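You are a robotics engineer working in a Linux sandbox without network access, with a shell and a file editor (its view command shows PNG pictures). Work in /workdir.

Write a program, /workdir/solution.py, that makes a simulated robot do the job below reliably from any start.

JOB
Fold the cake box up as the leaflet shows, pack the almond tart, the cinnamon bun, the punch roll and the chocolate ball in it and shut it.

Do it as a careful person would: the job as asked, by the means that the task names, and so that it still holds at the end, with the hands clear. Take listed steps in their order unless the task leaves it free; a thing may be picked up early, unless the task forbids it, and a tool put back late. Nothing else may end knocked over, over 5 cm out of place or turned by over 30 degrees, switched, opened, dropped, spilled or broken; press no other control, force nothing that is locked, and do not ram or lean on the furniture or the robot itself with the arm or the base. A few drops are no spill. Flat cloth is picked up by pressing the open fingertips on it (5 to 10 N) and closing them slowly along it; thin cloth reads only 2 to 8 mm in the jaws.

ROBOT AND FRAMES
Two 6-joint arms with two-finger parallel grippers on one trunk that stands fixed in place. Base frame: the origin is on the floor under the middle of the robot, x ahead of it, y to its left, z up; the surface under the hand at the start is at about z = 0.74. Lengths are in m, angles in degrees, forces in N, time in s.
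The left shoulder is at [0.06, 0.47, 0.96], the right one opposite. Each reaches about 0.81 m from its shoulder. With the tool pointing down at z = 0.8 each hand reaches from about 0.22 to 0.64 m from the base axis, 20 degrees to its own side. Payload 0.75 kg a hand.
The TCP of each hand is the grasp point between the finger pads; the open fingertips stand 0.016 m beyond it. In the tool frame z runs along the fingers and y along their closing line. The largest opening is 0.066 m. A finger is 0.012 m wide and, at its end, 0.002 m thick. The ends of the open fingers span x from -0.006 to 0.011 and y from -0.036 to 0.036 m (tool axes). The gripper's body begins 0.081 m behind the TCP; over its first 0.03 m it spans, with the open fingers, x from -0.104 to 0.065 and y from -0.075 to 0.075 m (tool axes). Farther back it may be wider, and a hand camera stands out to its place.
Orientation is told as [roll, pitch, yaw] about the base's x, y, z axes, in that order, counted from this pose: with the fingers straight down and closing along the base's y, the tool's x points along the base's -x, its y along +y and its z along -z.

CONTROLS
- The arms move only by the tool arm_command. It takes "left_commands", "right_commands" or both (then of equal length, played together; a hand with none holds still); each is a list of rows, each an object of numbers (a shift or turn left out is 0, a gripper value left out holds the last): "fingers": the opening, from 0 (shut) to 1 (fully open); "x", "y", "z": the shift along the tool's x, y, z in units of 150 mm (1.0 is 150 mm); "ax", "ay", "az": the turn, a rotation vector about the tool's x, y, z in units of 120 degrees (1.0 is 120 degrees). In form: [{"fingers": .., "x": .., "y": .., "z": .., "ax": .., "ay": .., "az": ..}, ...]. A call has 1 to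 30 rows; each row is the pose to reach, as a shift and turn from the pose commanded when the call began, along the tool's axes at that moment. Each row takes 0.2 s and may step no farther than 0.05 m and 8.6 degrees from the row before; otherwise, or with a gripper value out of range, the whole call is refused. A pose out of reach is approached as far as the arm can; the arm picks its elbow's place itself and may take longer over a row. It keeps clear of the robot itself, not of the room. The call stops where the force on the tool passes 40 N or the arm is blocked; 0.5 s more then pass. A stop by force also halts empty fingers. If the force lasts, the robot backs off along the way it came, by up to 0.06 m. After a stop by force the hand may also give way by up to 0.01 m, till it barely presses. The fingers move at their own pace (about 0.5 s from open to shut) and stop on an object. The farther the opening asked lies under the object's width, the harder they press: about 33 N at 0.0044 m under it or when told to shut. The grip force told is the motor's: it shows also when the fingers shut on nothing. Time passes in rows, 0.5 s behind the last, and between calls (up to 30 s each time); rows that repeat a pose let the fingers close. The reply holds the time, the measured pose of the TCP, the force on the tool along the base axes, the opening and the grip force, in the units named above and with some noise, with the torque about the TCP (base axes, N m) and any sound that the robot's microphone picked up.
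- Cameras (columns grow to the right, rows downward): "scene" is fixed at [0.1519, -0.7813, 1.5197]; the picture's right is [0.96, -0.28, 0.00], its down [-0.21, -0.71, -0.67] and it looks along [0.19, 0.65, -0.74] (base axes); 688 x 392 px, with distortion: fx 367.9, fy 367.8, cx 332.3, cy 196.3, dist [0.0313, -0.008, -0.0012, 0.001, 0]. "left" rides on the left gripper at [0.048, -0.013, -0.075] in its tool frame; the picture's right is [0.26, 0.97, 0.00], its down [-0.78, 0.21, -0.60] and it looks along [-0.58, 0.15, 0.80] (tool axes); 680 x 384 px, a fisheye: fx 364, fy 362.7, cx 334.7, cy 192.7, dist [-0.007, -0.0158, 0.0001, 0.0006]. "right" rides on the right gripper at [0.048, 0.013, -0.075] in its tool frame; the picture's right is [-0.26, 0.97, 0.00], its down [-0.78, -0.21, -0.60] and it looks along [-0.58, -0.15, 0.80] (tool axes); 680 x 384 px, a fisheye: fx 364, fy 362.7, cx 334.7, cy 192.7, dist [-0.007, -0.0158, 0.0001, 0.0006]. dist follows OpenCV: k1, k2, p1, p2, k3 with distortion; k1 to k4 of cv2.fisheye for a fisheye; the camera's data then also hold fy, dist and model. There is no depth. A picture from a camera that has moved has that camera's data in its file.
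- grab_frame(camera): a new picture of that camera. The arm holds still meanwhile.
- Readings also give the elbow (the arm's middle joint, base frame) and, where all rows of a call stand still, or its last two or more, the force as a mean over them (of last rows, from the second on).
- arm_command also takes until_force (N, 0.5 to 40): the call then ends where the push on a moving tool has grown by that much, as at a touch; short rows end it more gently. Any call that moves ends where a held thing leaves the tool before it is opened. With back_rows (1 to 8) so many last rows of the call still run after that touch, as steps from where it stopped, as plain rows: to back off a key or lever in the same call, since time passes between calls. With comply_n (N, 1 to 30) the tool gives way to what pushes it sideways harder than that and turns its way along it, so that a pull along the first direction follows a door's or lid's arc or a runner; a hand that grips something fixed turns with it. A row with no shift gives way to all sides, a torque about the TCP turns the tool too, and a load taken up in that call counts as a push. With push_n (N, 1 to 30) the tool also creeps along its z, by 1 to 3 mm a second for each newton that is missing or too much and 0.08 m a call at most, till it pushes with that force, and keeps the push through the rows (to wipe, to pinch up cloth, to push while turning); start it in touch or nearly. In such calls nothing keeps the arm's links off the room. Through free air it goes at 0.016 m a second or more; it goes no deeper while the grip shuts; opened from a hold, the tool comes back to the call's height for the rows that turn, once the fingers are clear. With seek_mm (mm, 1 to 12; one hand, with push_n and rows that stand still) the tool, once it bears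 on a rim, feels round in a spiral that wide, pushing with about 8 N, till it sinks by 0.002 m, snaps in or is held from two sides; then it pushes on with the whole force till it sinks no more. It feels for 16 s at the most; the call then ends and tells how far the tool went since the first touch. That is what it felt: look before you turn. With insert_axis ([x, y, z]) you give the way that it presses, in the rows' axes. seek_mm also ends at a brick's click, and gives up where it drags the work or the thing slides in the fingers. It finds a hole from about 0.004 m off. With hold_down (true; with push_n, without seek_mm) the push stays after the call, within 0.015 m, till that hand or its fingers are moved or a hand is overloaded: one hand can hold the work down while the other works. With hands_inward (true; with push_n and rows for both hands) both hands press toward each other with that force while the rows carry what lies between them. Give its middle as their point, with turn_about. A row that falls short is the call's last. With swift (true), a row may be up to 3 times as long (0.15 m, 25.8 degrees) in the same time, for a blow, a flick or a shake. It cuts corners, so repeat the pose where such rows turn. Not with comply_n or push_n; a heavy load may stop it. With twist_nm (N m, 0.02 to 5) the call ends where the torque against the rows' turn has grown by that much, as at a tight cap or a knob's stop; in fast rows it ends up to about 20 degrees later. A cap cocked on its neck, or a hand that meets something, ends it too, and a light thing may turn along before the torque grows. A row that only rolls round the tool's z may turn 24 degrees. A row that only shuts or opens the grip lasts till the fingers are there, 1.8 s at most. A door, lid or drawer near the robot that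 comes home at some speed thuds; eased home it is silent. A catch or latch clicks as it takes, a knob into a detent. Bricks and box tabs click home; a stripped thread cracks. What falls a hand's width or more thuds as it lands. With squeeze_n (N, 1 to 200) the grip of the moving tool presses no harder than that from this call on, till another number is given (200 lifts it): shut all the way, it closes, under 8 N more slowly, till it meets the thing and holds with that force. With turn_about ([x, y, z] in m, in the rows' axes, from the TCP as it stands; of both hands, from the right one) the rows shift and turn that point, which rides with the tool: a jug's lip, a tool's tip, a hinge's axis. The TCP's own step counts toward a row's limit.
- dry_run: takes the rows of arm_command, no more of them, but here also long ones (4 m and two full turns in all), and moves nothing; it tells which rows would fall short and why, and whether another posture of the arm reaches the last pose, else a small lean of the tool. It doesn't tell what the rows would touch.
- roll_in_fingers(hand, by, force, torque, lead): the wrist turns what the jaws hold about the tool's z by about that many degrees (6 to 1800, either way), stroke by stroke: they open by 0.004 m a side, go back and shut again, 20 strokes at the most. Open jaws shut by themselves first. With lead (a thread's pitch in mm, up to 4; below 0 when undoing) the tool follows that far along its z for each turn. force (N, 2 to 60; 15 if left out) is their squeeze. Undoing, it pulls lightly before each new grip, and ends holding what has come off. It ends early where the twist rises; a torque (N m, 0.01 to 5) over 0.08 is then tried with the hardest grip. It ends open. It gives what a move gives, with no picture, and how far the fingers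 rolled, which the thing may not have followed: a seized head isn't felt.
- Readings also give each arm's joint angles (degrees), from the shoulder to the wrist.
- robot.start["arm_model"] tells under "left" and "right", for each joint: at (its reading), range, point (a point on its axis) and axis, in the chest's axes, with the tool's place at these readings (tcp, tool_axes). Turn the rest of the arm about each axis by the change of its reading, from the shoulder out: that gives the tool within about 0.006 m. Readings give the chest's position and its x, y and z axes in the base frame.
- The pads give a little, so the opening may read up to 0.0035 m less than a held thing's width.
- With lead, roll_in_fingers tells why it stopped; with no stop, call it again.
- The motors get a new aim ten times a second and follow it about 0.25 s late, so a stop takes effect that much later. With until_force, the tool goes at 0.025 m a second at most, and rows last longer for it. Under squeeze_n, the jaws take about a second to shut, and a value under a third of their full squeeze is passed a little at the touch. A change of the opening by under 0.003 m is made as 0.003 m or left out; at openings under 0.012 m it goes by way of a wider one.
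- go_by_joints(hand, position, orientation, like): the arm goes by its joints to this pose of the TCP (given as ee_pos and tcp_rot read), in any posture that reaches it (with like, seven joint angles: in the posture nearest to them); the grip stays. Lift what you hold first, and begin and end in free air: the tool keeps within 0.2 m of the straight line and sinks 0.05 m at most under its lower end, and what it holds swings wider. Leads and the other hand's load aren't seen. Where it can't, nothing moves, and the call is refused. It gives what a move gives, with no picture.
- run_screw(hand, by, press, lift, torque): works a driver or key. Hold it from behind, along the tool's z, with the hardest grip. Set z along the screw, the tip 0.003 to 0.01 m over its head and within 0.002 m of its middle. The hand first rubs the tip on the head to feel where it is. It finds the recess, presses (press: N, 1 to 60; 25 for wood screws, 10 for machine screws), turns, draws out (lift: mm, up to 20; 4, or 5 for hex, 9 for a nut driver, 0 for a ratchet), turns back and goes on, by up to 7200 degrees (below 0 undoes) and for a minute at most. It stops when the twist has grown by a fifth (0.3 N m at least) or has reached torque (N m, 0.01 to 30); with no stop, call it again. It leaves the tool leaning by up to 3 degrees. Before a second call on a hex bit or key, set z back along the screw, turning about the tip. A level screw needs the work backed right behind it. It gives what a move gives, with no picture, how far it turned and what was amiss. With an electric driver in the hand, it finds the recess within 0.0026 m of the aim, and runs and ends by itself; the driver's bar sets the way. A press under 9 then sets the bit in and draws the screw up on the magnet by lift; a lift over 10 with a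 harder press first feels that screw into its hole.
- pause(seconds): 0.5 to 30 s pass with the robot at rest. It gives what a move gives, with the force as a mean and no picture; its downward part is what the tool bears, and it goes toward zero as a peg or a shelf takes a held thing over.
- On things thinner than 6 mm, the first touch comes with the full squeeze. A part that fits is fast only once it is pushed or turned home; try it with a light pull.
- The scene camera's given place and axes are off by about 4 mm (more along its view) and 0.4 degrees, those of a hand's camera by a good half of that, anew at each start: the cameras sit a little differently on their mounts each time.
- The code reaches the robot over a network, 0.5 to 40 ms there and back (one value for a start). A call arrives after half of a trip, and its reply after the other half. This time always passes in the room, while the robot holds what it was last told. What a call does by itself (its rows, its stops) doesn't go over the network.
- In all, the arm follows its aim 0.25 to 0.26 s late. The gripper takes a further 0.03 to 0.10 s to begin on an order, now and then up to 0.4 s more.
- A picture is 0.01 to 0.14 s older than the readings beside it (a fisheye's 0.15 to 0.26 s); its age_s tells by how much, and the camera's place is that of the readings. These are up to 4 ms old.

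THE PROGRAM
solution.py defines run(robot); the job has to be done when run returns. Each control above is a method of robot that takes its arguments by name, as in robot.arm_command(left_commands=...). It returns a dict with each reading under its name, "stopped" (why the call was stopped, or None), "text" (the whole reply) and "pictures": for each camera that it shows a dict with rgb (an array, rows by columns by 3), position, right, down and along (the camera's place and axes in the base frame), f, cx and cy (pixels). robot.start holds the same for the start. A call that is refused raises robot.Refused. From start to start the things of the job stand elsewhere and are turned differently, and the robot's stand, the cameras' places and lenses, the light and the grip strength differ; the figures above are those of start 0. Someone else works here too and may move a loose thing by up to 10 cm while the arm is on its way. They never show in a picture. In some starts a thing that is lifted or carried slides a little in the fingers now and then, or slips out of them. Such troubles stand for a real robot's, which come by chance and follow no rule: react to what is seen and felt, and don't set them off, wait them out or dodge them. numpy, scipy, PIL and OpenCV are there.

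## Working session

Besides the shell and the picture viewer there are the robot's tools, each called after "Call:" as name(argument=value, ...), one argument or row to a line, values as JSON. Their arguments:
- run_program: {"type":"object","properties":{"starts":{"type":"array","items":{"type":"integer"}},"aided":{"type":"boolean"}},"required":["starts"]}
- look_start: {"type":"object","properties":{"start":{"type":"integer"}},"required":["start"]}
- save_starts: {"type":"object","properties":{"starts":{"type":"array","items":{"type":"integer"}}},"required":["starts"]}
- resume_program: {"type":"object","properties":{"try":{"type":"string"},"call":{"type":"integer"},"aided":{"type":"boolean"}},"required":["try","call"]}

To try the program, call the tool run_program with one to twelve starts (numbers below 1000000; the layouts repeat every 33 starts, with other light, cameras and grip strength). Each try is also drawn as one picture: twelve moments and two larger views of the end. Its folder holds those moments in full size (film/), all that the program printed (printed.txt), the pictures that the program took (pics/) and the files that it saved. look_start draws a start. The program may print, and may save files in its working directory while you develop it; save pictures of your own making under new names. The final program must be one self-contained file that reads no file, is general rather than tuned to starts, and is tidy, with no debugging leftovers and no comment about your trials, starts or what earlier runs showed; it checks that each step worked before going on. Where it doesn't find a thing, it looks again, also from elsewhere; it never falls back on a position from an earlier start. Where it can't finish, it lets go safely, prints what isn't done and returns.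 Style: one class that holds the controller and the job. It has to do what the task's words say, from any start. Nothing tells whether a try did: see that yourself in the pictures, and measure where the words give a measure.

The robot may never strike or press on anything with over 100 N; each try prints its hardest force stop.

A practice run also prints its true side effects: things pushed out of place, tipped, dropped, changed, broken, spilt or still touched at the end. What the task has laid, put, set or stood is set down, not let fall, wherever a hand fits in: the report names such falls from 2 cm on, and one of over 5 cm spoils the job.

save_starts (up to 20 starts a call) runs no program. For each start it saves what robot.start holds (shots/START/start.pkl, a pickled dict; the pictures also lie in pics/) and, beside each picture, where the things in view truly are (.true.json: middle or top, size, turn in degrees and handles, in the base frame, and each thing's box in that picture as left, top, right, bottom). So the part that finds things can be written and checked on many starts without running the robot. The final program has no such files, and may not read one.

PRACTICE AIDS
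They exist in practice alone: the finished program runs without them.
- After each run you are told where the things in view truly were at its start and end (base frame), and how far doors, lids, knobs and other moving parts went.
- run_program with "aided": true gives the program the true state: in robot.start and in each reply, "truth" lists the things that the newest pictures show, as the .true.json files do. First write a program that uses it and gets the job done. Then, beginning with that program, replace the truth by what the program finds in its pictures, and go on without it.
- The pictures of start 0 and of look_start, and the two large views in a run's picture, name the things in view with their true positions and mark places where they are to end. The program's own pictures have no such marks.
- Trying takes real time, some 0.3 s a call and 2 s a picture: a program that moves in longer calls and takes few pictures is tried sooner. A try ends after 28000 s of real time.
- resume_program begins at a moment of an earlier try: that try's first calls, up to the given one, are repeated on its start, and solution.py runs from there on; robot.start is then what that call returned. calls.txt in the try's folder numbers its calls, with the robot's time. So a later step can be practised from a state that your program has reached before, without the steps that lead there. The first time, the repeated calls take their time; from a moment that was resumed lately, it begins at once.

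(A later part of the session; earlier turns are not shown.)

View /workdir/ends2.jpg

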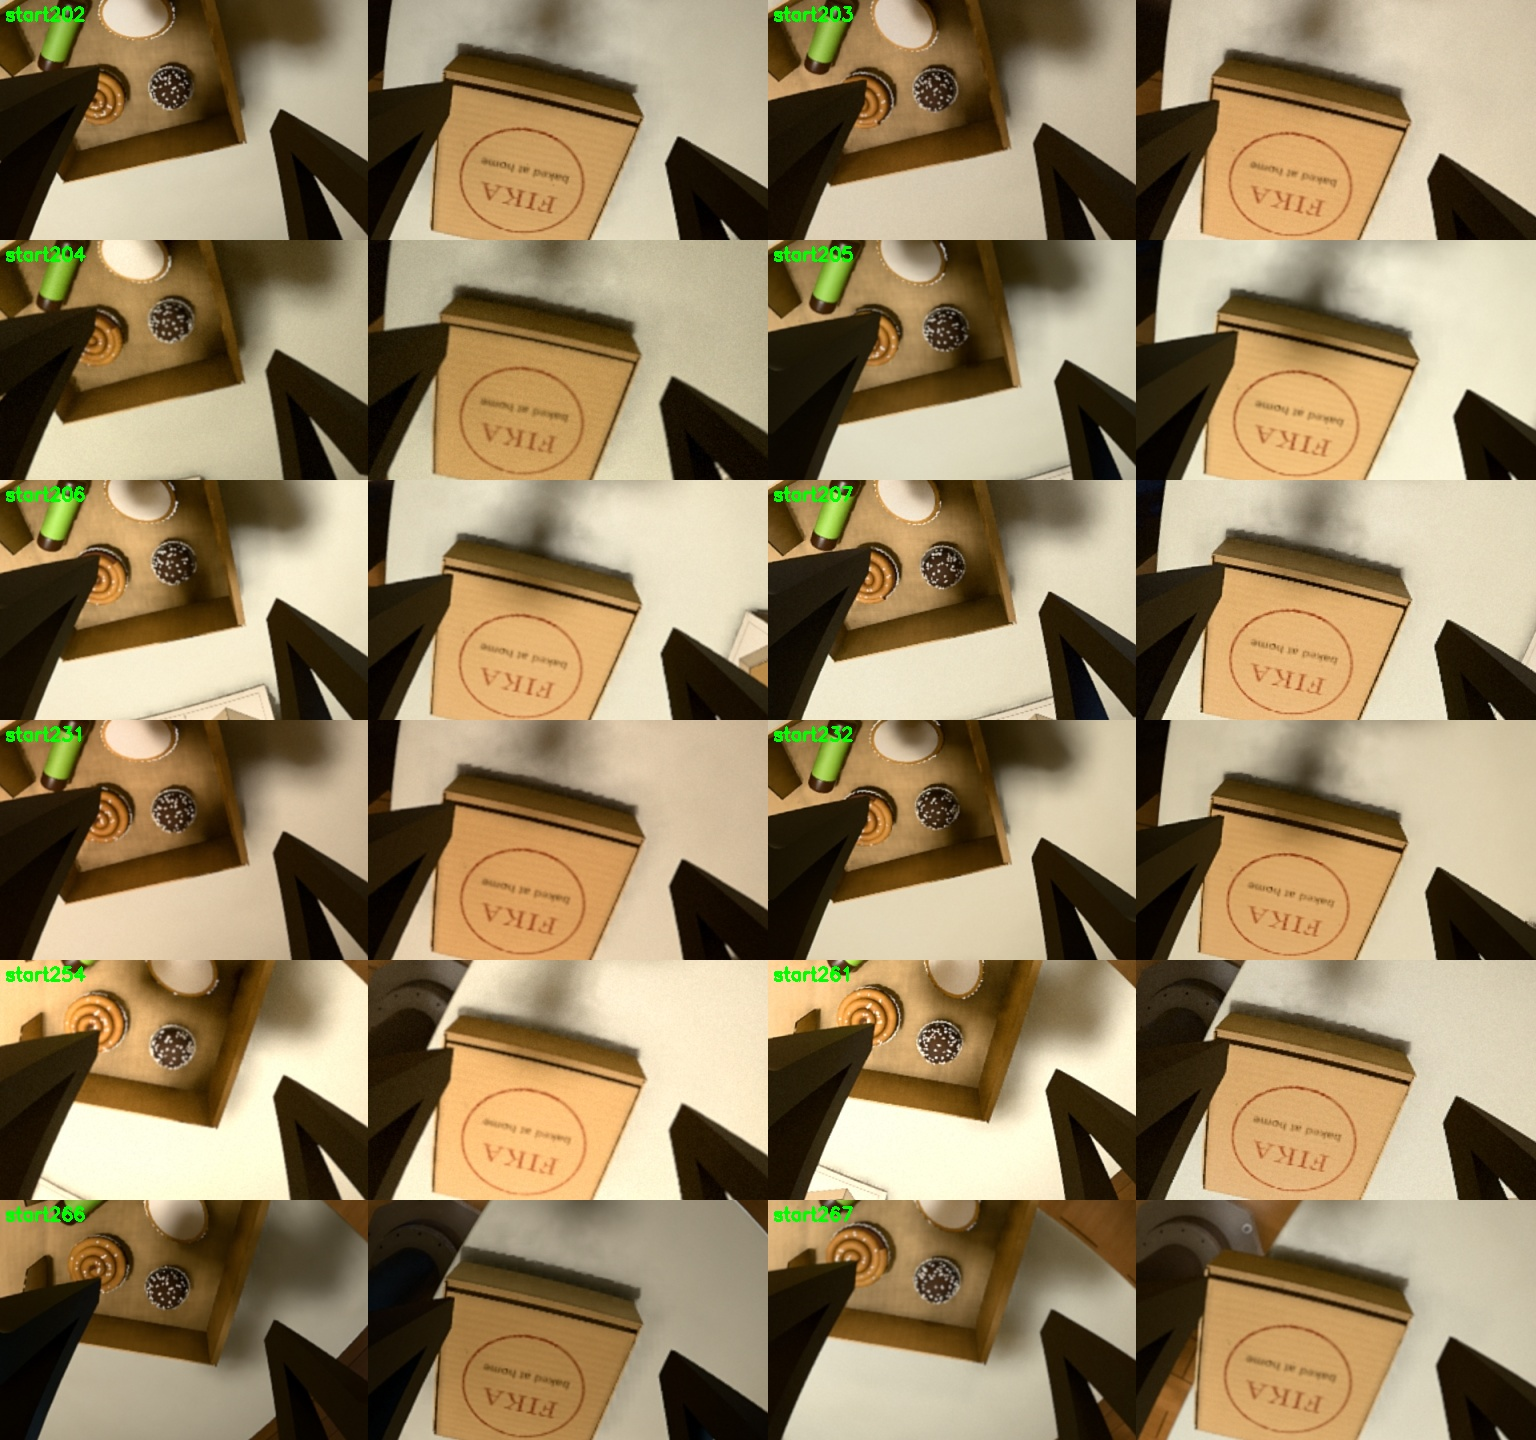

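View /workdir/ends.jpg

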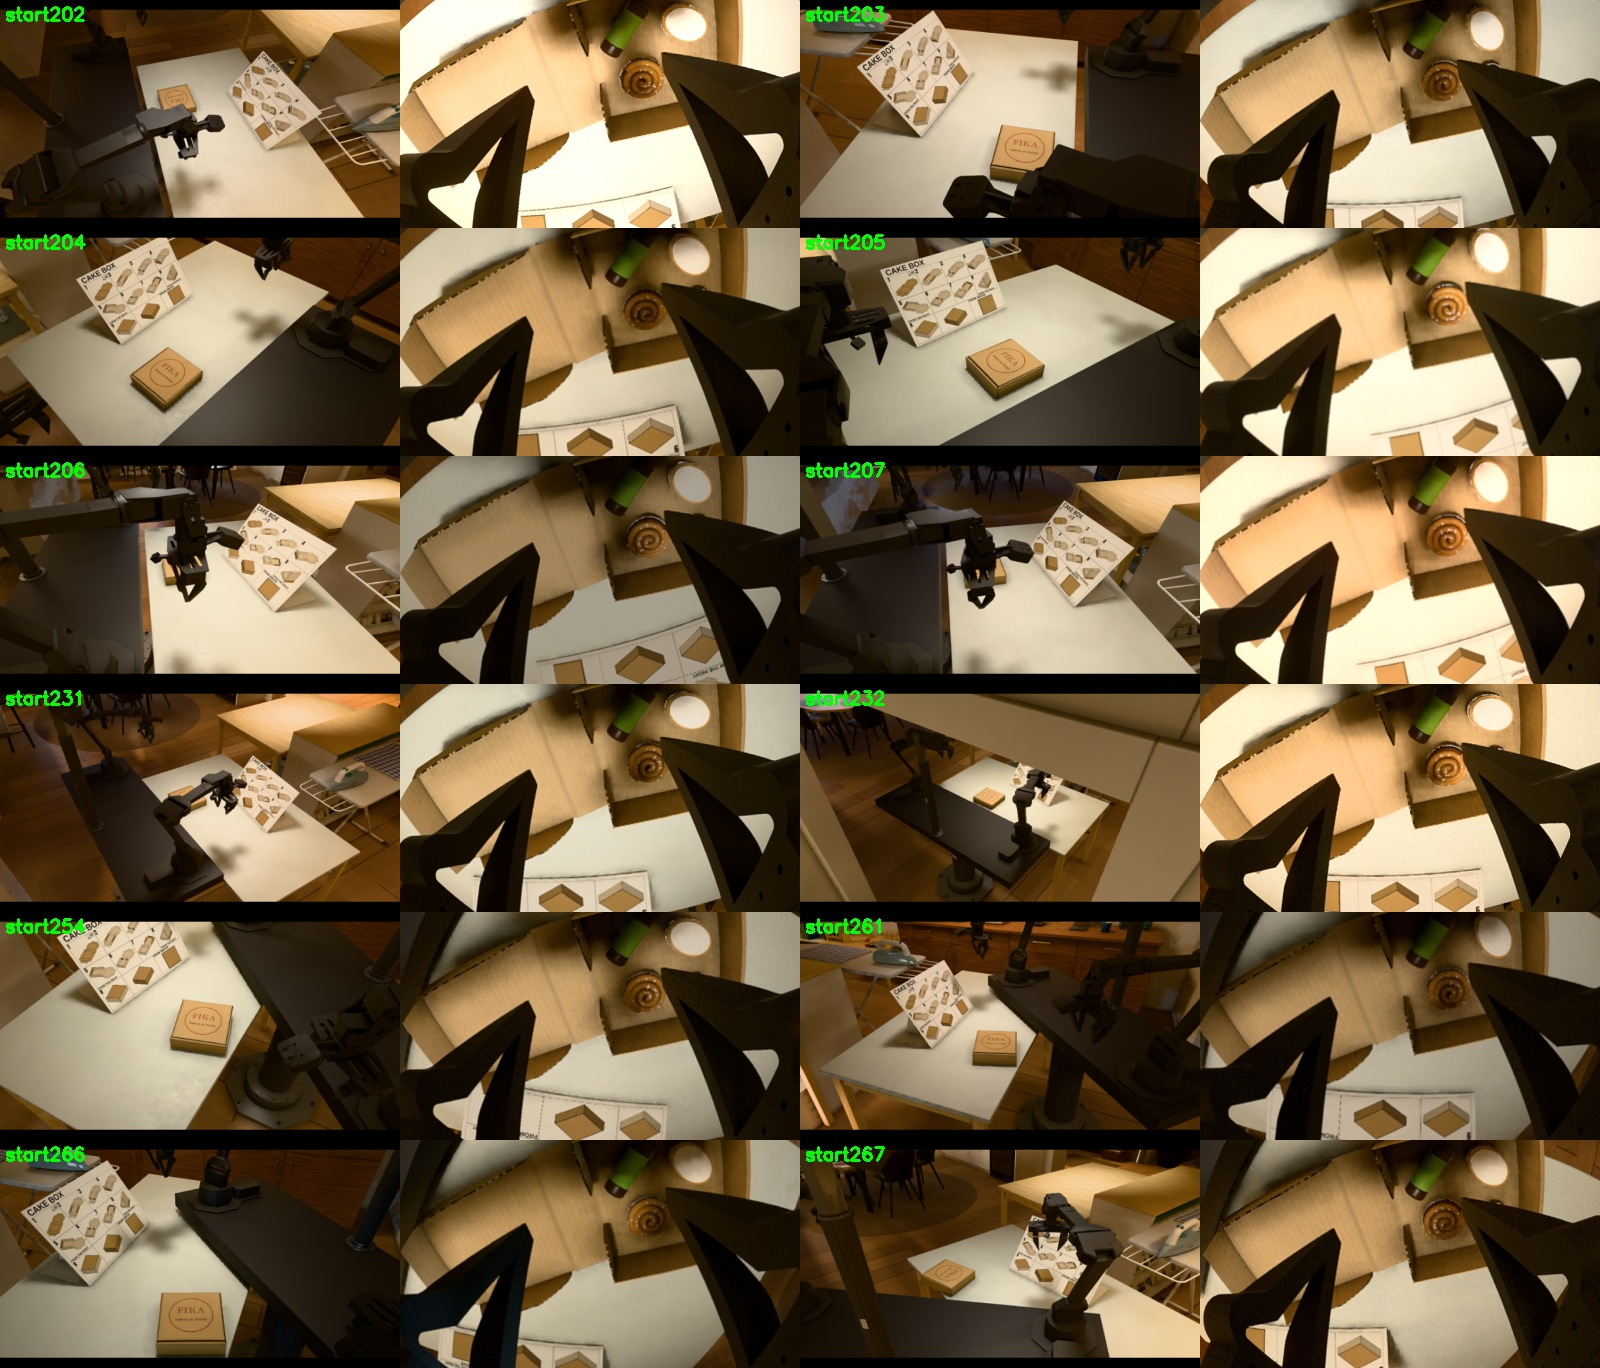

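```bash
cd /workdir && cp solution.py sol_109.py && md5sum solution.py
```

```text
f30f0cdee962656e18661c56a084b41b  solution.py
```

Call:
run_program(
  starts=[241,242,243,244,245,246,247,248,249,250,251,294],
)

```text
start 241: the program ran to its end; ended at 1548 s after 1426 calls; force stops 0; side effects: none; picture: runs/110_start241/film.png
truly, at the start (base frame, m): cake box middle [0.36, -0.033, 0.741], turned 150.0 degrees; almond tart middle [0.376, 0.209, 0.752], turned -99.0 degrees; cake box inside top [0.359, -0.034, 0.742], turned 150.0 degrees; cinnamon bun middle [0.368, 0.37, 0.753], turned -107.0 degrees; punch roll middle [0.213, 0.184, 0.752], turned -106.0 degrees; chocolate ball middle [0.54, 0.176, 0.756], turned 60.0 degrees; cake box right side middle [0.265, 0.023, 0.741], turned to -0.0 degrees (shut 90.0, open 0.0); cake box right back ear middle [0.208, -0.074, 0.741], turned to 0.0 degrees (shut 90.0, open 0.0); cake box back wall middle [0.302, -0.13, 0.741], turned to -0.0 degrees (shut 90.0, open 0.0); cake box right front ear middle [0.323, 0.121, 0.741], turned to -0.0 degrees (shut 90.0, open 0.0); cake box front wall middle [0.417, 0.065, 0.741], turned to -0.0 degrees (shut 90.0, open 0.0); cake box left side middle [0.454, -0.088, 0.741], turned to -0.0 degrees (shut 90.0, open 0.0); cake box wall top middle [0.431, 0.089, 0.741], turned to -0.0 degrees (shut 90.0, open 0.0); cake box left back ear middle [0.397, -0.185, 0.741], turned to 0.0 degrees (shut 90.0, open 0.0); cake box right lid wing middle [0.158, -0.177, 0.741], turned to 0.0 degrees (shut 90.0, open 0.0); cake box lid middle [0.247, -0.225, 0.741], turned to 0.0 degrees (shut 90.0, open 0.0)
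truly, at the end (base frame, m): cake box inside top [0.364, 0.016, 0.742], turned 179.0 degrees; cake box wall top middle [0.365, 0.102, 0.793], turned to 84.7 degrees (shut 90.0, open 0.0); cake box right front ear middle [0.311, 0.103, 0.766], turned to 89.6 degrees (shut 90.0, open 0.0); cake box front wall middle [0.365, 0.105, 0.767], turned to 89.5 degrees (shut 90.0, open 0.0); cake box inner wall middle [0.365, 0.099, 0.768], turned to 94.5 degrees (shut 90.0, open 0.0); cake box lid flap middle [0.365, 0.096, 0.771], turned to 87.6 degrees (shut 90.0, open 0.0); cake box back wall middle [0.363, -0.071, 0.767], turned to 87.7 degrees (shut 90.0, open 0.0)
truly, parts that move: cake box right side turns from 90 (shut) to 0 (open) degrees: -0 at the start, -0 to 154.7 on the way, 90.6 at the end; cake box right back ear turns from 90 (shut) to 0 (open) degrees: 0 at the start, -30.8 to 172 on the way, 89.5 at the end; cake box back wall turns from 90 (shut) to 0 (open) degrees: -0 at the start, -1.6 to 90.5 on the way, 87.7 at the end; cake box right front ear turns from 90 (shut) to 0 (open) degrees: -0 at the start, -30.5 to 158.3 on the way, 89.6 at the end; cake box front wall turns from 90 (shut) to 0 (open) degrees: -0 at the start, -0.1 to 90.7 on the way, 89.5 at the end; cake box left side turns from 90 (shut) to 0 (open) degrees: -0 at the start, -0 to 154.5 on the way, 89.7 at the end; cake box wall top turns from 90 (shut) to 0 (open) degrees: -0 at the start, -2.7 to 89 on the way, 84.7 at the end; cake box left back ear turns from 90 (shut) to 0 (open) degrees: 0 at the start, -29.3 to 172 on the way, 89.5 at the end

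start 242: the program ran to its end; ended at 1499 s after 1098 calls; force stops 0; side effects: none; picture: runs/110_start242/film.png
truly, at the start (base frame, m): cake box middle [0.41, -0.125, 0.741], turned 150.0 degrees; almond tart middle [0.327, 0.252, 0.752], turned -177.0 degrees; cake box inside top [0.41, -0.126, 0.742], turned 150.0 degrees; cinnamon bun middle [0.459, 0.226, 0.753], turned 52.0 degrees; punch roll middle [0.539, 0.141, 0.752], turned -144.0 degrees; chocolate ball middle [0.449, 0.059, 0.758], turned 77.0 degrees; cake box right side middle [0.315, -0.071, 0.741], turned to 0.0 degrees (shut 90.0, open 0.0); cake box right front ear middle [0.372, 0.028, 0.741], turned to -0.0 degrees (shut 90.0, open 0.0); cake box front wall middle [0.466, -0.027, 0.741], turned to -0.0 degrees (shut 90.0, open 0.0); cake box right back ear middle [0.26, -0.169, 0.741], turned to 0.0 degrees (shut 90.0, open 0.0); cake box wall top middle [0.481, -0.002, 0.741], turned to -0.0 degrees (shut 90.0, open 0.0); cake box back wall middle [0.354, -0.223, 0.741], turned to -0.0 degrees (shut 90.0, open 0.0); cake box inner wall middle [0.494, 0.022, 0.741], turned to 0.0 degrees (shut 90.0, open 0.0); cake box left side middle [0.505, -0.18, 0.741], turned to -0.0 degrees (shut 90.0, open 0.0); cake box left front ear middle [0.562, -0.08, 0.741], turned to -0.0 degrees (shut 90.0, open 0.0); cake box left back ear middle [0.449, -0.277, 0.741], turned to 0.0 degrees (shut 90.0, open 0.0)
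truly, at the end (base frame, m): cake box inside top [0.354, 0.016, 0.742], turned -179.0 degrees; cake box wall top middle [0.353, 0.103, 0.793], turned to 84.5 degrees (shut 90.0, open 0.0); cake box front wall middle [0.353, 0.105, 0.767], turned to 89.5 degrees (shut 90.0, open 0.0); cake box lid flap middle [0.353, 0.096, 0.773], turned to 88.2 degrees (shut 90.0, open 0.0); cake box inner wall middle [0.353, 0.1, 0.768], turned to 94.7 degrees (shut 90.0, open 0.0); cake box right back ear middle [0.299, -0.068, 0.767], turned to 89.5 degrees (shut 90.0, open 0.0); cake box back wall middle [0.355, -0.07, 0.767], turned to 87.7 degrees (shut 90.0, open 0.0)
truly, parts that move: cake box right side turns from 90 (shut) to 0 (open) degrees: 0 at the start, 0 to 156.7 on the way, 89.6 at the end; cake box right front ear turns from 90 (shut) to 0 (open) degrees: -0 at the start, -37.2 to 159.3 on the way, 89.6 at the end; cake box front wall turns from 90 (shut) to 0 (open) degrees: -0 at the start, -0.1 to 90.5 on the way, 89.5 at the end; cake box right back ear turns from 90 (shut) to 0 (open) degrees: 0 at the start, -37.6 to 172 on the way, 89.5 at the end; cake box wall top turns from 90 (shut) to 0 (open) degrees: -0 at the start, -0 to 89 on the way, 84.5 at the end; cake box back wall turns from 90 (shut) to 0 (open) degrees: -0 at the start, -2.8 to 90.5 on the way, 87.7 at the end; cake box inner wall turns from 90 (shut) to 0 (open) degrees: 0 at the start, -0.6 to 123.9 on the way, 94.7 at the end; cake box left side turns from 90 (shut) to 0 (open) degrees: -0 at the start, -0 to 154.8 on the way, 90 at the end

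start 243: the program ran to its end; ended at 1518 s after 1122 calls; force stops 0; side effects: none; picture: runs/110_start243/film.png
truly, at the start (base frame, m): cake box middle [0.43, -0.204, 0.741], turned 166.0 degrees; almond tart middle [0.461, 0.078, 0.752], turned -9.0 degrees; cake box inside top [0.43, -0.205, 0.742], turned 166.0 degrees; cinnamon bun middle [0.375, 0.073, 0.753], turned 63.0 degrees; punch roll middle [0.327, 0.167, 0.752], turned -82.0 degrees; chocolate ball middle [0.531, 0.148, 0.756], turned -118.0 degrees; cake box right side middle [0.324, -0.177, 0.741], turned to -0.0 degrees (shut 90.0, open 0.0); cake box front wall middle [0.457, -0.094, 0.741], turned to -0.0 degrees (shut 90.0, open 0.0); cake box right front ear middle [0.351, -0.067, 0.741], turned to -0.0 degrees (shut 90.0, open 0.0); cake box right back ear middle [0.297, -0.287, 0.741], turned to 0.0 degrees (shut 90.0, open 0.0); cake box back wall middle [0.403, -0.314, 0.741], turned to -0.0 degrees (shut 90.0, open 0.0); cake box wall top middle [0.464, -0.066, 0.741], turned to -0.0 degrees (shut 90.0, open 0.0); cake box left side middle [0.536, -0.23, 0.741], turned to -0.0 degrees (shut 90.0, open 0.0); cake box inner wall middle [0.471, -0.039, 0.741], turned to -0.0 degrees (shut 90.0, open 0.0); cake box left front ear middle [0.563, -0.119, 0.741], turned to -0.0 degrees (shut 90.0, open 0.0); cake box left back ear middle [0.509, -0.339, 0.741], turned to 0.0 degrees (shut 90.0, open 0.0)
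truly, at the end (base frame, m): cake box inside top [0.357, 0.015, 0.742], turned -178.0 degrees; cake box wall top middle [0.355, 0.101, 0.793], turned to 84.5 degrees (shut 90.0, open 0.0); cake box front wall middle [0.354, 0.104, 0.767], turned to 89.5 degrees (shut 90.0, open 0.0); cake box lid flap middle [0.355, 0.095, 0.773], turned to 88.2 degrees (shut 90.0, open 0.0); cake box back wall middle [0.36, -0.072, 0.767], turned to 87.7 degrees (shut 90.0, open 0.0)
truly, parts that move: cake box right side turns from 90 (shut) to 0 (open) degrees: -0 at the start, -0 to 153 on the way, 90.4 at the end; cake box front wall turns from 90 (shut) to 0 (open) degrees: -0 at the start, -0.1 to 92 on the way, 89.5 at the end; cake box right front ear turns from 90 (shut) to 0 (open) degrees: -0 at the start, -26 to 150 on the way, 89.6 at the end; cake box right back ear turns from 90 (shut) to 0 (open) degrees: 0 at the start, -26.3 to 172 on the way, 89.5 at the end; cake box back wall turns from 90 (shut) to 0 (open) degrees: -0 at the start, -2.9 to 90.5 on the way, 87.7 at the end; cake box wall top turns from 90 (shut) to 0 (open) degrees: -0 at the start, -2.7 to 89.5 on the way, 84.5 at the end; cake box left side turns from 90 (shut) to 0 (open) degrees: -0 at the start, -0 to 154.2 on the way, 89.5 at the end; cake box inner wall turns from 90 (shut) to 0 (open) degrees: -0 at the start, -0 to 127.5 on the way, 94.6 at the end

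start 244: the program ran to its end; ended at 1455 s after 1066 calls; force stops 0; side effects: none; picture: runs/110_start244/film.png
truly, at the start (base frame, m): cake box middle [0.35, -0.092, 0.741], turned 177.0 degrees; almond tart middle [0.563, 0.347, 0.752], turned 108.0 degrees; cake box inside top [0.349, -0.093, 0.742], turned 177.0 degrees; cinnamon bun middle [0.436, 0.314, 0.753], turned -152.0 degrees; punch roll middle [0.34, 0.222, 0.752], turned 65.0 degrees; chocolate ball middle [0.477, 0.127, 0.756], turned -53.0 degrees; cake box front wall middle [0.355, 0.021, 0.741], turned to -0.0 degrees (shut 90.0, open 0.0); cake box wall top middle [0.356, 0.049, 0.741], turned to -0.0 degrees (shut 90.0, open 0.0); cake box inner wall middle [0.358, 0.077, 0.741], turned to -0.0 degrees (shut 90.0, open 0.0); cake box right front ear middle [0.246, 0.027, 0.741], turned to -0.0 degrees (shut 90.0, open 0.0); cake box left front ear middle [0.464, 0.016, 0.741], turned to -0.0 degrees (shut 90.0, open 0.0); cake box right side middle [0.24, -0.087, 0.741], turned to -0.0 degrees (shut 90.0, open 0.0); cake box left side middle [0.459, -0.098, 0.741], turned to -0.0 degrees (shut 90.0, open 0.0); cake box back wall middle [0.344, -0.205, 0.741], turned to -0.0 degrees (shut 90.0, open 0.0); cake box right back ear middle [0.235, -0.199, 0.741], turned to 0.0 degrees (shut 90.0, open 0.0); cake box left back ear middle [0.453, -0.21, 0.741], turned to 0.0 degrees (shut 90.0, open 0.0)
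truly, at the end (base frame, m): cake box middle [0.35, 0.013, 0.741], turned -179.0 degrees; cake box inside top [0.35, 0.012, 0.742], turned -179.0 degrees; cake box wall top middle [0.349, 0.098, 0.793], turned to 86.1 degrees (shut 90.0, open 0.0); cake box front wall middle [0.349, 0.1, 0.767], turned to 89.5 degrees (shut 90.0, open 0.0); cake box right front ear middle [0.294, 0.097, 0.767], turned to 89.6 degrees (shut 90.0, open 0.0); cake box lid flap middle [0.349, 0.092, 0.773], turned to 88.2 degrees (shut 90.0, open 0.0); cake box inner wall middle [0.349, 0.095, 0.768], turned to 93.1 degrees (shut 90.0, open 0.0); cake box right back ear middle [0.296, -0.073, 0.767], turned to 89.5 degrees (shut 90.0, open 0.0); cake box back wall middle [0.352, -0.075, 0.767], turned to 87.7 degrees (shut 90.0, open 0.0)
truly, parts that move: cake box front wall turns from 90 (shut) to 0 (open) degrees: -0 at the start, -0.6 to 90.5 on the way, 89.5 at the end; cake box wall top turns from 90 (shut) to 0 (open) degrees: -0 at the start, -1.4 to 90.9 on the way, 86.1 at the end; cake box inner wall turns from 90 (shut) to 0 (open) degrees: -0 at the start, -0.1 to 127.6 on the way, 93.1 at the end; cake box right front ear turns from 90 (shut) to 0 (open) degrees: -0 at the start, -35.5 to 160.1 on the way, 89.6 at the end; cake box left front ear turns from 90 (shut) to 0 (open) degrees: -0 at the start, -29.8 to 153.8 on the way, 89.6 at the end; cake box right side turns from 90 (shut) to 0 (open) degrees: -0 at the start, -0 to 156.2 on the way, 89.7 at the end; cake box left side turns from 90 (shut) to 0 (open) degrees: -0 at the start, -0 to 154.6 on the way, 89.1 at the end; cake box back wall turns from 90 (shut) to 0 (open) degrees: -0 at the start, -3.1 to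 90.5 on the way, 87.7 at the end

start 245: the program ran to its end; ended at 1515 s after 1116 calls; force stops 0; side effects: none; picture: runs/110_start245/film.png
truly, at the start (base frame, m): cake box middle [0.44, -0.296, 0.741], turned 156.0 degrees; almond tart middle [0.309, 0.177, 0.752], turned 158.0 degrees; cake box inside top [0.439, -0.297, 0.742], turned 156.0 degrees; cinnamon bun middle [0.414, 0.176, 0.753], turned 116.0 degrees; punch roll middle [0.369, 0.027, 0.752], turned -25.0 degrees; chocolate ball middle [0.484, -0.019, 0.756], turned -136.0 degrees; cake box right front ear middle [0.387, -0.147, 0.741], turned to -0.0 degrees (shut 90.0, open 0.0); cake box right side middle [0.34, -0.251, 0.741], turned to -0.0 degrees (shut 90.0, open 0.0); cake box front wall middle [0.486, -0.193, 0.741], turned to -0.0 degrees (shut 90.0, open 0.0); cake box wall top middle [0.498, -0.167, 0.741], turned to -0.0 degrees (shut 90.0, open 0.0); cake box inner wall middle [0.51, -0.142, 0.741], turned to -0.0 degrees (shut 90.0, open 0.0); cake box right back ear middle [0.294, -0.353, 0.741], turned to 0.0 degrees (shut 90.0, open 0.0); cake box back wall middle [0.393, -0.399, 0.741], turned to -0.0 degrees (shut 90.0, open 0.0); cake box left front ear middle [0.586, -0.237, 0.741], turned to -0.0 degrees (shut 90.0, open 0.0); cake box left side middle [0.539, -0.341, 0.741], turned to -0.0 degrees (shut 90.0, open 0.0); cake box left back ear middle [0.492, -0.444, 0.741], turned to 0.0 degrees (shut 90.0, open 0.0)
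truly, at the end (base frame, m): cake box inside top [0.361, 0.013, 0.742], turned -179.0 degrees; cake box wall top middle [0.36, 0.099, 0.793], turned to 84.7 degrees (shut 90.0, open 0.0); cake box right front ear middle [0.306, 0.098, 0.767], turned to 89.6 degrees (shut 90.0, open 0.0); cake box front wall middle [0.36, 0.101, 0.767], turned to 89.5 degrees (shut 90.0, open 0.0); cake box lid flap middle [0.36, 0.093, 0.774], turned to 88.3 degrees (shut 90.0, open 0.0); cake box inner wall middle [0.36, 0.096, 0.768], turned to 94.5 degrees (shut 90.0, open 0.0); cake box back wall middle [0.362, -0.074, 0.767], turned to 87.6 degrees (shut 90.0, open 0.0)
truly, parts that move: cake box right front ear turns from 90 (shut) to 0 (open) degrees: -0 at the start, -31.9 to 160.7 on the way, 89.6 at the end; cake box right side turns from 90 (shut) to 0 (open) degrees: -0 at the start, -0 to 155.4 on the way, 90.3 at the end; cake box front wall turns from 90 (shut) to 0 (open) degrees: -0 at the start, -0.1 to 91.4 on the way, 89.5 at the end; cake box wall top turns from 90 (shut) to 0 (open) degrees: -0 at the start, -0 to 90.2 on the way, 84.7 at the end; cake box inner wall turns from 90 (shut) to 0 (open) degrees: -0 at the start, -0.1 to 127.6 on the way, 94.5 at the end; cake box right back ear turns from 90 (shut) to 0 (open) degrees: 0 at the start, -32.3 to 172 on the way, 89.5 at the end; cake box back wall turns from 90 (shut) to 0 (open) degrees: -0 at the start, -2.2 to 90.5 on the way, 87.6 at the end; cake box left front ear turns from 90 (shut) to 0 (open) degrees: -0 at the start, -29.4 to 152.2 on the way, 89.6 at the end

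start 246: the program ran to its end; ended at 1613 s after 1149 calls; force stops 0; side effects: none; picture: runs/110_start246/film.png
truly, at the start (base frame, m): cake box middle [0.353, -0.16, 0.741], turned -158.0 degrees; almond tart middle [0.574, 0.145, 0.752], turned 76.0 degrees; cake box inside top [0.354, -0.161, 0.742], turned -158.0 degrees; cinnamon bun middle [0.371, 0.152, 0.753], turned 178.0 degrees; punch roll middle [0.485, 0.016, 0.752], turned 115.0 degrees; chocolate ball middle [0.468, 0.143, 0.756], turned -170.0 degrees; cake box right side middle [0.252, -0.202, 0.741], turned to 0.0 degrees (shut 90.0, open 0.0); cake box left front ear middle [0.411, -0.013, 0.741], turned to -0.0 degrees (shut 90.0, open 0.0); cake box front wall middle [0.31, -0.056, 0.741], turned to -0.0 degrees (shut 90.0, open 0.0); cake box inner wall middle [0.289, -0.003, 0.741], turned to -0.0 degrees (shut 90.0, open 0.0); cake box wall top middle [0.3, -0.029, 0.741], turned to -0.0 degrees (shut 90.0, open 0.0); cake box right front ear middle [0.209, -0.096, 0.741], turned to -0.0 degrees (shut 90.0, open 0.0); cake box left side middle [0.455, -0.119, 0.741], turned to -0.0 degrees (shut 90.0, open 0.0); cake box back wall middle [0.396, -0.265, 0.741], turned to -0.0 degrees (shut 90.0, open 0.0); cake box right back ear middle [0.295, -0.306, 0.741], turned to 0.0 degrees (shut 90.0, open 0.0); cake box left back ear middle [0.497, -0.223, 0.741], turned to 0.0 degrees (shut 90.0, open 0.0)
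truly, at the end (base frame, m): cake box inside top [0.363, 0.015, 0.742], turned -179.0 degrees; cake box wall top middle [0.362, 0.101, 0.793], turned to 85.1 degrees (shut 90.0, open 0.0); cake box front wall middle [0.362, 0.103, 0.767], turned to 89.5 degrees (shut 90.0, open 0.0); cake box lid flap middle [0.362, 0.095, 0.772], turned to 87.9 degrees (shut 90.0, open 0.0); cake box inner wall middle [0.362, 0.098, 0.768], turned to 94.1 degrees (shut 90.0, open 0.0); cake box back wall middle [0.364, -0.072, 0.767], turned to 87.7 degrees (shut 90.0, open 0.0)
truly, parts that move: cake box right side turns from 90 (shut) to 0 (open) degrees: 0 at the start, 0 to 150 on the way, 90.7 at the end; cake box left front ear turns from 90 (shut) to 0 (open) degrees: -0 at the start, -31.2 to 153.1 on the way, 89.6 at the end; cake box front wall turns from 90 (shut) to 0 (open) degrees: -0 at the start, -0.1 to 90.9 on the way, 89.5 at the end; cake box inner wall turns from 90 (shut) to 0 (open) degrees: -0 at the start, -0.1 to 127.4 on the way, 94.1 at the end; cake box wall top turns from 90 (shut) to 0 (open) degrees: -0 at the start, -0.6 to 89.5 on the way, 85.1 at the end; cake box right front ear turns from 90 (shut) to 0 (open) degrees: -0 at the start, -17.5 to 157.2 on the way, 89.6 at the end; cake box left side turns from 90 (shut) to 0 (open) degrees: -0 at the start, -0 to 155.1 on the way, 90 at the end; cake box back wall turns from 90 (shut) to 0 (open) degrees: -0 at the start, -2.7 to 90.5 on the way, 87.7 at the end

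start 247: the program ran to its end; ended at 1413 s after 1044 calls; force stops 0; side effects: none; picture: runs/110_start247/film.png
truly, at the start (base frame, m): cake box middle [0.271, -0.208, 0.741], turned -168.0 degrees; almond tart middle [0.534, 0.201, 0.752], turned 99.0 degrees; cake box inside top [0.271, -0.209, 0.742], turned -168.0 degrees; cinnamon bun middle [0.404, 0.253, 0.753], turned -71.0 degrees; punch roll middle [0.33, 0.114, 0.752], turned 8.0 degrees; chocolate ball middle [0.524, 0.034, 0.756], turned 35.0 degrees; cake box front wall middle [0.248, -0.097, 0.741], turned to -0.0 degrees (shut 90.0, open 0.0); cake box wall top middle [0.242, -0.069, 0.741], turned to -0.0 degrees (shut 90.0, open 0.0); cake box inner wall middle [0.237, -0.042, 0.741], turned to -0.0 degrees (shut 90.0, open 0.0); cake box left front ear middle [0.355, -0.075, 0.741], turned to -0.0 degrees (shut 90.0, open 0.0); cake box left side middle [0.378, -0.186, 0.741], turned to -0.0 degrees (shut 90.0, open 0.0); cake box right side middle [0.163, -0.23, 0.741], turned to 0.0 degrees (shut 90.0, open 0.0); cake box back wall middle [0.294, -0.319, 0.741], turned to -0.0 degrees (shut 90.0, open 0.0); cake box left back ear middle [0.4, -0.296, 0.741], turned to 0.0 degrees (shut 90.0, open 0.0); cake box right back ear middle [0.186, -0.34, 0.741], turned to 0.0 degrees (shut 90.0, open 0.0)
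truly, at the end (base frame, m): cake box inside top [0.365, 0.016, 0.742], turned -179.0 degrees; cake box wall top middle [0.364, 0.102, 0.793], turned to 86.2 degrees (shut 90.0, open 0.0); cake box front wall middle [0.364, 0.105, 0.767], turned to 89.5 degrees (shut 90.0, open 0.0); cake box inner wall middle [0.364, 0.099, 0.768], turned to 93.0 degrees (shut 90.0, open 0.0); cake box lid flap middle [0.364, 0.096, 0.77], turned to 87.4 degrees (shut 90.0, open 0.0); cake box back wall middle [0.367, -0.071, 0.767], turned to 87.7 degrees (shut 90.0, open 0.0)
truly, parts that move: cake box front wall turns from 90 (shut) to 0 (open) degrees: -0 at the start, -0.1 to 90.6 on the way, 89.5 at the end; cake box wall top turns from 90 (shut) to 0 (open) degrees: -0 at the start, -2.7 to 90.8 on the way, 86.2 at the end; cake box inner wall turns from 90 (shut) to 0 (open) degrees: -0 at the start, -0 to 128.6 on the way, 93 at the end; cake box left front ear turns from 90 (shut) to 0 (open) degrees: -0 at the start, -28 to 158.4 on the way, 89.6 at the end; cake box left side turns from 90 (shut) to 0 (open) degrees: -0 at the start, -0 to 154.1 on the way, 90.2 at the end; cake box right side turns from 90 (shut) to 0 (open) degrees: 0 at the start, 0 to 154.2 on the way, 89.7 at the end; cake box back wall turns from 90 (shut) to 0 (open) degrees: -0 at the start, -2.9 to 90.5 on the way, 87.7 at the end; cake box left back ear turns from 90 (shut) to 0 (open) degrees: 0 at the start, -28.1 to 172 on the way, 89.5 at the end

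start 248: the program ran to its end; ended at 1591 s after 1214 calls; force stops 0; side effects: none; picture: runs/110_start248/film.png
truly, at the start (base frame, m): cake box middle [0.354, -0.069, 0.741], turned 173.0 degrees; almond tart middle [0.548, 0.231, 0.752], turned -107.0 degrees; cake box inside top [0.354, -0.071, 0.742], turned 173.0 degrees; cinnamon bun middle [0.376, 0.225, 0.753], turned -144.0 degrees; punch roll middle [0.269, 0.269, 0.752], turned -73.0 degrees; chocolate ball middle [0.336, 0.418, 0.756], turned 31.0 degrees; cake box front wall middle [0.368, 0.043, 0.741], turned to -0.0 degrees (shut 90.0, open 0.0); cake box wall top middle [0.371, 0.071, 0.741], turned to -0.0 degrees (shut 90.0, open 0.0); cake box right side middle [0.245, -0.056, 0.741], turned to -0.0 degrees (shut 90.0, open 0.0); cake box right front ear middle [0.259, 0.057, 0.741], turned to -0.0 degrees (shut 90.0, open 0.0); cake box inner wall middle [0.374, 0.099, 0.741], turned to -0.0 degrees (shut 90.0, open 0.0); cake box left side middle [0.463, -0.083, 0.741], turned to -0.0 degrees (shut 90.0, open 0.0); cake box left front ear middle [0.476, 0.031, 0.741], turned to -0.0 degrees (shut 90.0, open 0.0); cake box back wall middle [0.34, -0.182, 0.741], turned to -0.0 degrees (shut 90.0, open 0.0); cake box right back ear middle [0.232, -0.168, 0.741], turned to 0.0 degrees (shut 90.0, open 0.0); cake box left back ear middle [0.449, -0.194, 0.741], turned to 0.0 degrees (shut 90.0, open 0.0)
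truly, at the end (base frame, m): cake box inside top [0.352, 0.019, 0.742], turned 180.0 degrees; cake box wall top middle [0.352, 0.105, 0.793], turned to 86.8 degrees (shut 90.0, open 0.0); cake box front wall middle [0.352, 0.108, 0.767], turned to 89.5 degrees (shut 90.0, open 0.0); cake box lid flap middle [0.352, 0.099, 0.771], turned to 87.6 degrees (shut 90.0, open 0.0); cake box inner wall middle [0.352, 0.102, 0.768], turned to 92.4 degrees (shut 90.0, open 0.0); cake box back wall middle [0.351, -0.068, 0.767], turned to 87.7 degrees (shut 90.0, open 0.0)
truly, parts that move: cake box front wall turns from 90 (shut) to 0 (open) degrees: -0 at the start, -0.1 to 90.3 on the way, 89.5 at the end; cake box wall top turns from 90 (shut) to 0 (open) degrees: -0 at the start, -0.1 to 90.2 on the way, 86.8 at the end; cake box right side turns from 90 (shut) to 0 (open) degrees: -0 at the start, -0 to 154.7 on the way, 90.4 at the end; cake box right front ear turns from 90 (shut) to 0 (open) degrees: -0 at the start, -30.1 to 163.1 on the way, 89.6 at the end; cake box inner wall turns from 90 (shut) to 0 (open) degrees: -0 at the start, -1.4 to 121.3 on the way, 92.4 at the end; cake box left side turns from 90 (shut) to 0 (open) degrees: -0 at the start, -0 to 152.6 on the way, 89.5 at the end; cake box left front ear turns from 90 (shut) to 0 (open) degrees: -0 at the start, -24.7 to 158.9 on the way, 89.6 at the end; cake box back wall turns from 90 (shut) to 0 (open) degrees: -0 at the start, -2.7 to 90.5 on the way, 87.7 at the end

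start 249: the program ran to its end; ended at 1500 s after 1117 calls; force stops 0; side effects: none; picture: runs/110_start249/film.png
truly, at the start (base frame, m): cake box middle [0.345, -0.104, 0.741], turned -148.0 degrees; almond tart middle [0.476, 0.293, 0.752], turned 85.0 degrees; cake box inside top [0.346, -0.105, 0.742], turned -148.0 degrees; cinnamon bun middle [0.286, 0.165, 0.753], turned -130.0 degrees; punch roll middle [0.48, 0.077, 0.752], turned -126.0 degrees; chocolate ball middle [0.549, 0.193, 0.756], turned -120.0 degrees; cake box front wall middle [0.286, -0.008, 0.741], turned to -0.0 degrees (shut 90.0, open 0.0); cake box wall top middle [0.271, 0.016, 0.741], turned to -0.0 degrees (shut 90.0, open 0.0); cake box inner wall middle [0.256, 0.04, 0.741], turned to -0.0 degrees (shut 90.0, open 0.0); cake box right front ear middle [0.192, -0.065, 0.741], turned to -0.0 degrees (shut 90.0, open 0.0); cake box right side middle [0.252, -0.162, 0.741], turned to -0.0 degrees (shut 90.0, open 0.0); cake box left front ear middle [0.378, 0.05, 0.741], turned to -0.0 degrees (shut 90.0, open 0.0); cake box left side middle [0.438, -0.046, 0.741], turned to -0.0 degrees (shut 90.0, open 0.0); cake box back wall middle [0.405, -0.2, 0.741], turned to -0.0 degrees (shut 90.0, open 0.0); cake box right back ear middle [0.312, -0.257, 0.741], turned to 0.0 degrees (shut 90.0, open 0.0); cake box left back ear middle [0.498, -0.142, 0.741], turned to 0.0 degrees (shut 90.0, open 0.0)
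truly, at the end (base frame, m): cake box middle [0.366, 0.017, 0.741], turned 180.0 degrees; cake box inside top [0.366, 0.015, 0.742], turned 180.0 degrees; cake box wall top middle [0.366, 0.102, 0.793], turned to 84.1 degrees (shut 90.0, open 0.0); cake box right front ear middle [0.312, 0.102, 0.767], turned to 89.6 degrees (shut 90.0, open 0.0); cake box front wall middle [0.366, 0.104, 0.767], turned to 89.5 degrees (shut 90.0, open 0.0); cake box lid flap middle [0.366, 0.095, 0.772], turned to 87.8 degrees (shut 90.0, open 0.0); cake box inner wall middle [0.366, 0.099, 0.768], turned to 95.0 degrees (shut 90.0, open 0.0); cake box back wall middle [0.366, -0.072, 0.767], turned to 87.7 degrees (shut 90.0, open 0.0)
truly, parts that move: cake box front wall turns from 90 (shut) to 0 (open) degrees: -0 at the start, -0.1 to 91.2 on the way, 89.5 at the end; cake box wall top turns from 90 (shut) to 0 (open) degrees: -0 at the start, -2.7 to 89 on the way, 84.1 at the end; cake box inner wall turns from 90 (shut) to 0 (open) degrees: -0 at the start, -0.1 to 128.3 on the way, 95 at the end; cake box right front ear turns from 90 (shut) to 0 (open) degrees: -0 at the start, -34.1 to 158.2 on the way, 89.6 at the end; cake box right side turns from 90 (shut) to 0 (open) degrees: -0 at the start, -0 to 156 on the way, 89.7 at the end; cake box left front ear turns from 90 (shut) to 0 (open) degrees: -0 at the start, -29.4 to 151.6 on the way, 89.6 at the end; cake box left side turns from 90 (shut) to 0 (open) degrees: -0 at the start, -0 to 154.6 on the way, 90.2 at the end; cake box back wall turns from 90 (shut) to 0 (open) degrees: -0 at the start, -1.5 to 90.5 on the way, 87.7 at the end

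start 250: the program ran to its end; ended at 1492 s after 1128 calls; force stops 0; side effects: none; picture: runs/110_start250/film.png
truly, at the start (base frame, m): cake box middle [0.378, -0.213, 0.741], turned 161.0 degrees; almond tart middle [0.426, 0.063, 0.752], turned -112.0 degrees; cake box inside top [0.377, -0.214, 0.742], turned 161.0 degrees; cinnamon bun middle [0.553, 0.28, 0.753], turned 152.0 degrees; punch roll middle [0.42, 0.176, 0.752], turned 12.0 degrees; chocolate ball middle [0.564, -0.063, 0.756], turned 116.0 degrees; cake box left side middle [0.481, -0.248, 0.741], turned to -0.0 degrees (shut 90.0, open 0.0); cake box back wall middle [0.341, -0.319, 0.741], turned to -0.0 degrees (shut 90.0, open 0.0); cake box front wall middle [0.415, -0.106, 0.741], turned to -0.0 degrees (shut 90.0, open 0.0); cake box right side middle [0.274, -0.177, 0.741], turned to -0.0 degrees (shut 90.0, open 0.0); cake box left back ear middle [0.444, -0.355, 0.741], turned to 0.0 degrees (shut 90.0, open 0.0); cake box left front ear middle [0.518, -0.141, 0.741], turned to -0.0 degrees (shut 90.0, open 0.0); cake box wall top middle [0.424, -0.079, 0.741], turned to -0.0 degrees (shut 90.0, open 0.0); cake box right back ear middle [0.238, -0.283, 0.741], turned to 0.0 degrees (shut 90.0, open 0.0); cake box inner wall middle [0.433, -0.052, 0.741], turned to -0.0 degrees (shut 90.0, open 0.0); cake box right front ear middle [0.312, -0.069, 0.741], turned to -0.0 degrees (shut 90.0, open 0.0)
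truly, at the end (base frame, m): cake box inside top [0.357, 0.012, 0.742], turned -179.0 degrees; cake box wall top middle [0.356, 0.098, 0.793], turned to 85.0 degrees (shut 90.0, open 0.0); cake box right front ear middle [0.302, 0.097, 0.766], turned to 89.6 degrees (shut 90.0, open 0.0); cake box front wall middle [0.356, 0.1, 0.767], turned to 89.5 degrees (shut 90.0, open 0.0); cake box lid flap middle [0.356, 0.092, 0.773], turned to 88.0 degrees (shut 90.0, open 0.0); cake box inner wall middle [0.356, 0.095, 0.768], turned to 94.2 degrees (shut 90.0, open 0.0); cake box back wall middle [0.358, -0.075, 0.767], turned to 87.7 degrees (shut 90.0, open 0.0)
truly, parts that move: cake box left side turns from 90 (shut) to 0 (open) degrees: -0 at the start, -0 to 154.6 on the way, 89.3 at the end; cake box back wall turns from 90 (shut) to 0 (open) degrees: -0 at the start, -2 to 90.5 on the way, 87.7 at the end; cake box front wall turns from 90 (shut) to 0 (open) degrees: -0 at the start, -0.1 to 91 on the way, 89.5 at the end; cake box right side turns from 90 (shut) to 0 (open) degrees: -0 at the start, -0 to 154.4 on the way, 90.5 at the end; cake box left back ear turns from 90 (shut) to 0 (open) degrees: 0 at the start, -29.8 to 172 on the way, 89.5 at the end; cake box left front ear turns from 90 (shut) to 0 (open) degrees: -0 at the start, -29.4 to 154.4 on the way, 89.6 at the end; cake box wall top turns from 90 (shut) to 0 (open) degrees: -0 at the start, -0 to 89.2 on the way, 85 at the end; cake box right back ear turns from 90 (shut) to 0 (open) degrees: 0 at the start, -29.9 to 172 on the way, 89.5 at the end

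start 251: the program ran to its end; ended at 1534 s after 1142 calls; force stops 0; side effects: none; picture: runs/110_start251/film.png
truly, at the start (base frame, m): cake box middle [0.43, -0.219, 0.741], turned 167.0 degrees; almond tart middle [0.482, 0.017, 0.752], turned 172.0 degrees; cake box inside top [0.43, -0.22, 0.742], turned 167.0 degrees; cinnamon bun middle [0.424, 0.098, 0.753], turned 174.0 degrees; punch roll middle [0.332, 0.146, 0.752], turned 18.0 degrees; chocolate ball middle [0.518, 0.099, 0.756], turned 171.0 degrees; cake box right front ear middle [0.35, -0.083, 0.741], turned to -0.0 degrees (shut 90.0, open 0.0); cake box right side middle [0.324, -0.194, 0.741], turned to -0.0 degrees (shut 90.0, open 0.0); cake box inner wall middle [0.469, -0.054, 0.741], turned to -0.0 degrees (shut 90.0, open 0.0); cake box wall top middle [0.463, -0.081, 0.741], turned to -0.0 degrees (shut 90.0, open 0.0); cake box front wall middle [0.456, -0.108, 0.741], turned to -0.0 degrees (shut 90.0, open 0.0); cake box right back ear middle [0.298, -0.303, 0.741], turned to 0.0 degrees (shut 90.0, open 0.0); cake box back wall middle [0.405, -0.329, 0.741], turned to -0.0 degrees (shut 90.0, open 0.0); cake box left front ear middle [0.563, -0.133, 0.741], turned to -0.0 degrees (shut 90.0, open 0.0); cake box left side middle [0.537, -0.244, 0.741], turned to -0.0 degrees (shut 90.0, open 0.0)
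truly, at the end (base frame, m): cake box inside top [0.353, 0.019, 0.742], turned -179.0 degrees; cake box wall top middle [0.352, 0.105, 0.793], turned to 85.2 degrees (shut 90.0, open 0.0); cake box front wall middle [0.351, 0.107, 0.767], turned to 89.5 degrees (shut 90.0, open 0.0); cake box lid flap middle [0.352, 0.099, 0.774], turned to 88.3 degrees (shut 90.0, open 0.0); cake box inner wall middle [0.352, 0.102, 0.768], turned to 94.0 degrees (shut 90.0, open 0.0); cake box back wall middle [0.355, -0.068, 0.767], turned to 87.6 degrees (shut 90.0, open 0.0)
truly, parts that move: cake box right front ear turns from 90 (shut) to 0 (open) degrees: -0 at the start, -30.5 to 159.2 on the way, 89.6 at the end; cake box right side turns from 90 (shut) to 0 (open) degrees: -0 at the start, -0 to 155.1 on the way, 89.8 at the end; cake box inner wall turns from 90 (shut) to 0 (open) degrees: -0 at the start, -0.4 to 127.2 on the way, 94 at the end; cake box wall top turns from 90 (shut) to 0 (open) degrees: -0 at the start, -2.8 to 90.6 on the way, 85.2 at the end; cake box front wall turns from 90 (shut) to 0 (open) degrees: -0 at the start, -0.1 to 90.9 on the way, 89.5 at the end; cake box right back ear turns from 90 (shut) to 0 (open) degrees: 0 at the start, -30.8 to 172 on the way, 89.5 at the end; cake box back wall turns from 90 (shut) to 0 (open) degrees: -0 at the start, -2.9 to 90.5 on the way, 87.6 at the end; cake box left front ear turns from 90 (shut) to 0 (open) degrees: -0 at the start, -26.7 to 157.6 on the way, 89.6 at the end

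start 294: the program ran to its end; ended at 1600 s after 1170 calls; force stops 0; side effects: none; picture: runs/110_start294/film.png
truly, at the start (base frame, m): cake box middle [0.333, -0.13, 0.741], turned 138.0 degrees; almond tart middle [0.466, -0.026, 0.754], turned -95.0 degrees; cake box inside top [0.332, -0.131, 0.742], turned 138.0 degrees; cinnamon bun middle [0.573, -0.009, 0.753], turned -43.0 degrees; punch roll middle [0.678, 0.13, 0.752], turned 117.0 degrees; chocolate ball middle [0.542, 0.1, 0.756], turned -70.0 degrees; cake box left side middle [0.414, -0.203, 0.741], turned to 0.0 degrees (shut 90.0, open 0.0); cake box left back ear middle [0.339, -0.286, 0.741], turned to 0.0 degrees (shut 90.0, open 0.0); cake box leaflet middle [0.557, -0.321, 0.873], turned -135.0 degrees; cake box back wall middle [0.257, -0.214, 0.741], turned to -0.0 degrees (shut 90.0, open 0.0); cake box left front ear middle [0.49, -0.118, 0.741], turned to 0.0 degrees (shut 90.0, open 0.0); cake box front wall middle [0.409, -0.046, 0.741], turned to -0.0 degrees (shut 90.0, open 0.0); cake box wall top middle [0.428, -0.025, 0.741], turned to 0.0 degrees (shut 90.0, open 0.0); cake box right side middle [0.252, -0.056, 0.741], turned to -0.0 degrees (shut 90.0, open 0.0); cake box right front ear middle [0.328, 0.028, 0.741], turned to -0.0 degrees (shut 90.0, open 0.0); cake box inner wall middle [0.447, -0.004, 0.741], turned to 0.0 degrees (shut 90.0, open 0.0)
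truly, at the end (base frame, m): cake box inside top [0.398, 0.022, 0.742], turned 153.0 degrees; cake box leaflet middle [0.557, -0.321, 0.873], turned -135.0 degrees; cake box wall top middle [0.437, 0.099, 0.793], turned to 85.8 degrees (shut 90.0, open 0.0); cake box front wall middle [0.438, 0.101, 0.767], turned to 89.5 degrees (shut 90.0, open 0.0); cake box lid flap middle [0.434, 0.093, 0.773], turned to 88.1 degrees (shut 90.0, open 0.0); cake box inner wall middle [0.435, 0.096, 0.768], turned to 93.4 degrees (shut 90.0, open 0.0); cake box right lid wing middle [0.327, 0.057, 0.773], turned to 92.1 degrees (shut 90.0, open 0.0); cake box right side middle [0.323, 0.061, 0.767], turned to 89.1 degrees (shut 90.0, open 0.0)
truly, parts that move: cake box left side turns from 90 (shut) to 0 (open) degrees: 0 at the start, 0 to 154.4 on the way, 90.5 at the end; cake box left back ear turns from 90 (shut) to 0 (open) degrees: 0 at the start, -29.3 to 172 on the way, 89.5 at the end; cake box back wall turns from 90 (shut) to 0 (open) degrees: -0 at the start, -3.1 to 90.5 on the way, 87.7 at the end; cake box left front ear turns from 90 (shut) to 0 (open) degrees: 0 at the start, -29 to 150.1 on the way, 89.6 at the end; cake box front wall turns from 90 (shut) to 0 (open) degrees: -0 at the start, -0.1 to 90.5 on the way, 89.5 at the end; cake box wall top turns from 90 (shut) to 0 (open) degrees: 0 at the start, -2.4 to 88.6 on the way, 85.8 at the end; cake box right side turns from 90 (shut) to 0 (open) degrees: -0 at the start, -0 to 153.5 on the way, 89.1 at the end; cake box right front ear turns from 90 (shut) to 0 (open) degrees: -0 at the start, -27.4 to 155.5 on the way, 89.6 at the end
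```

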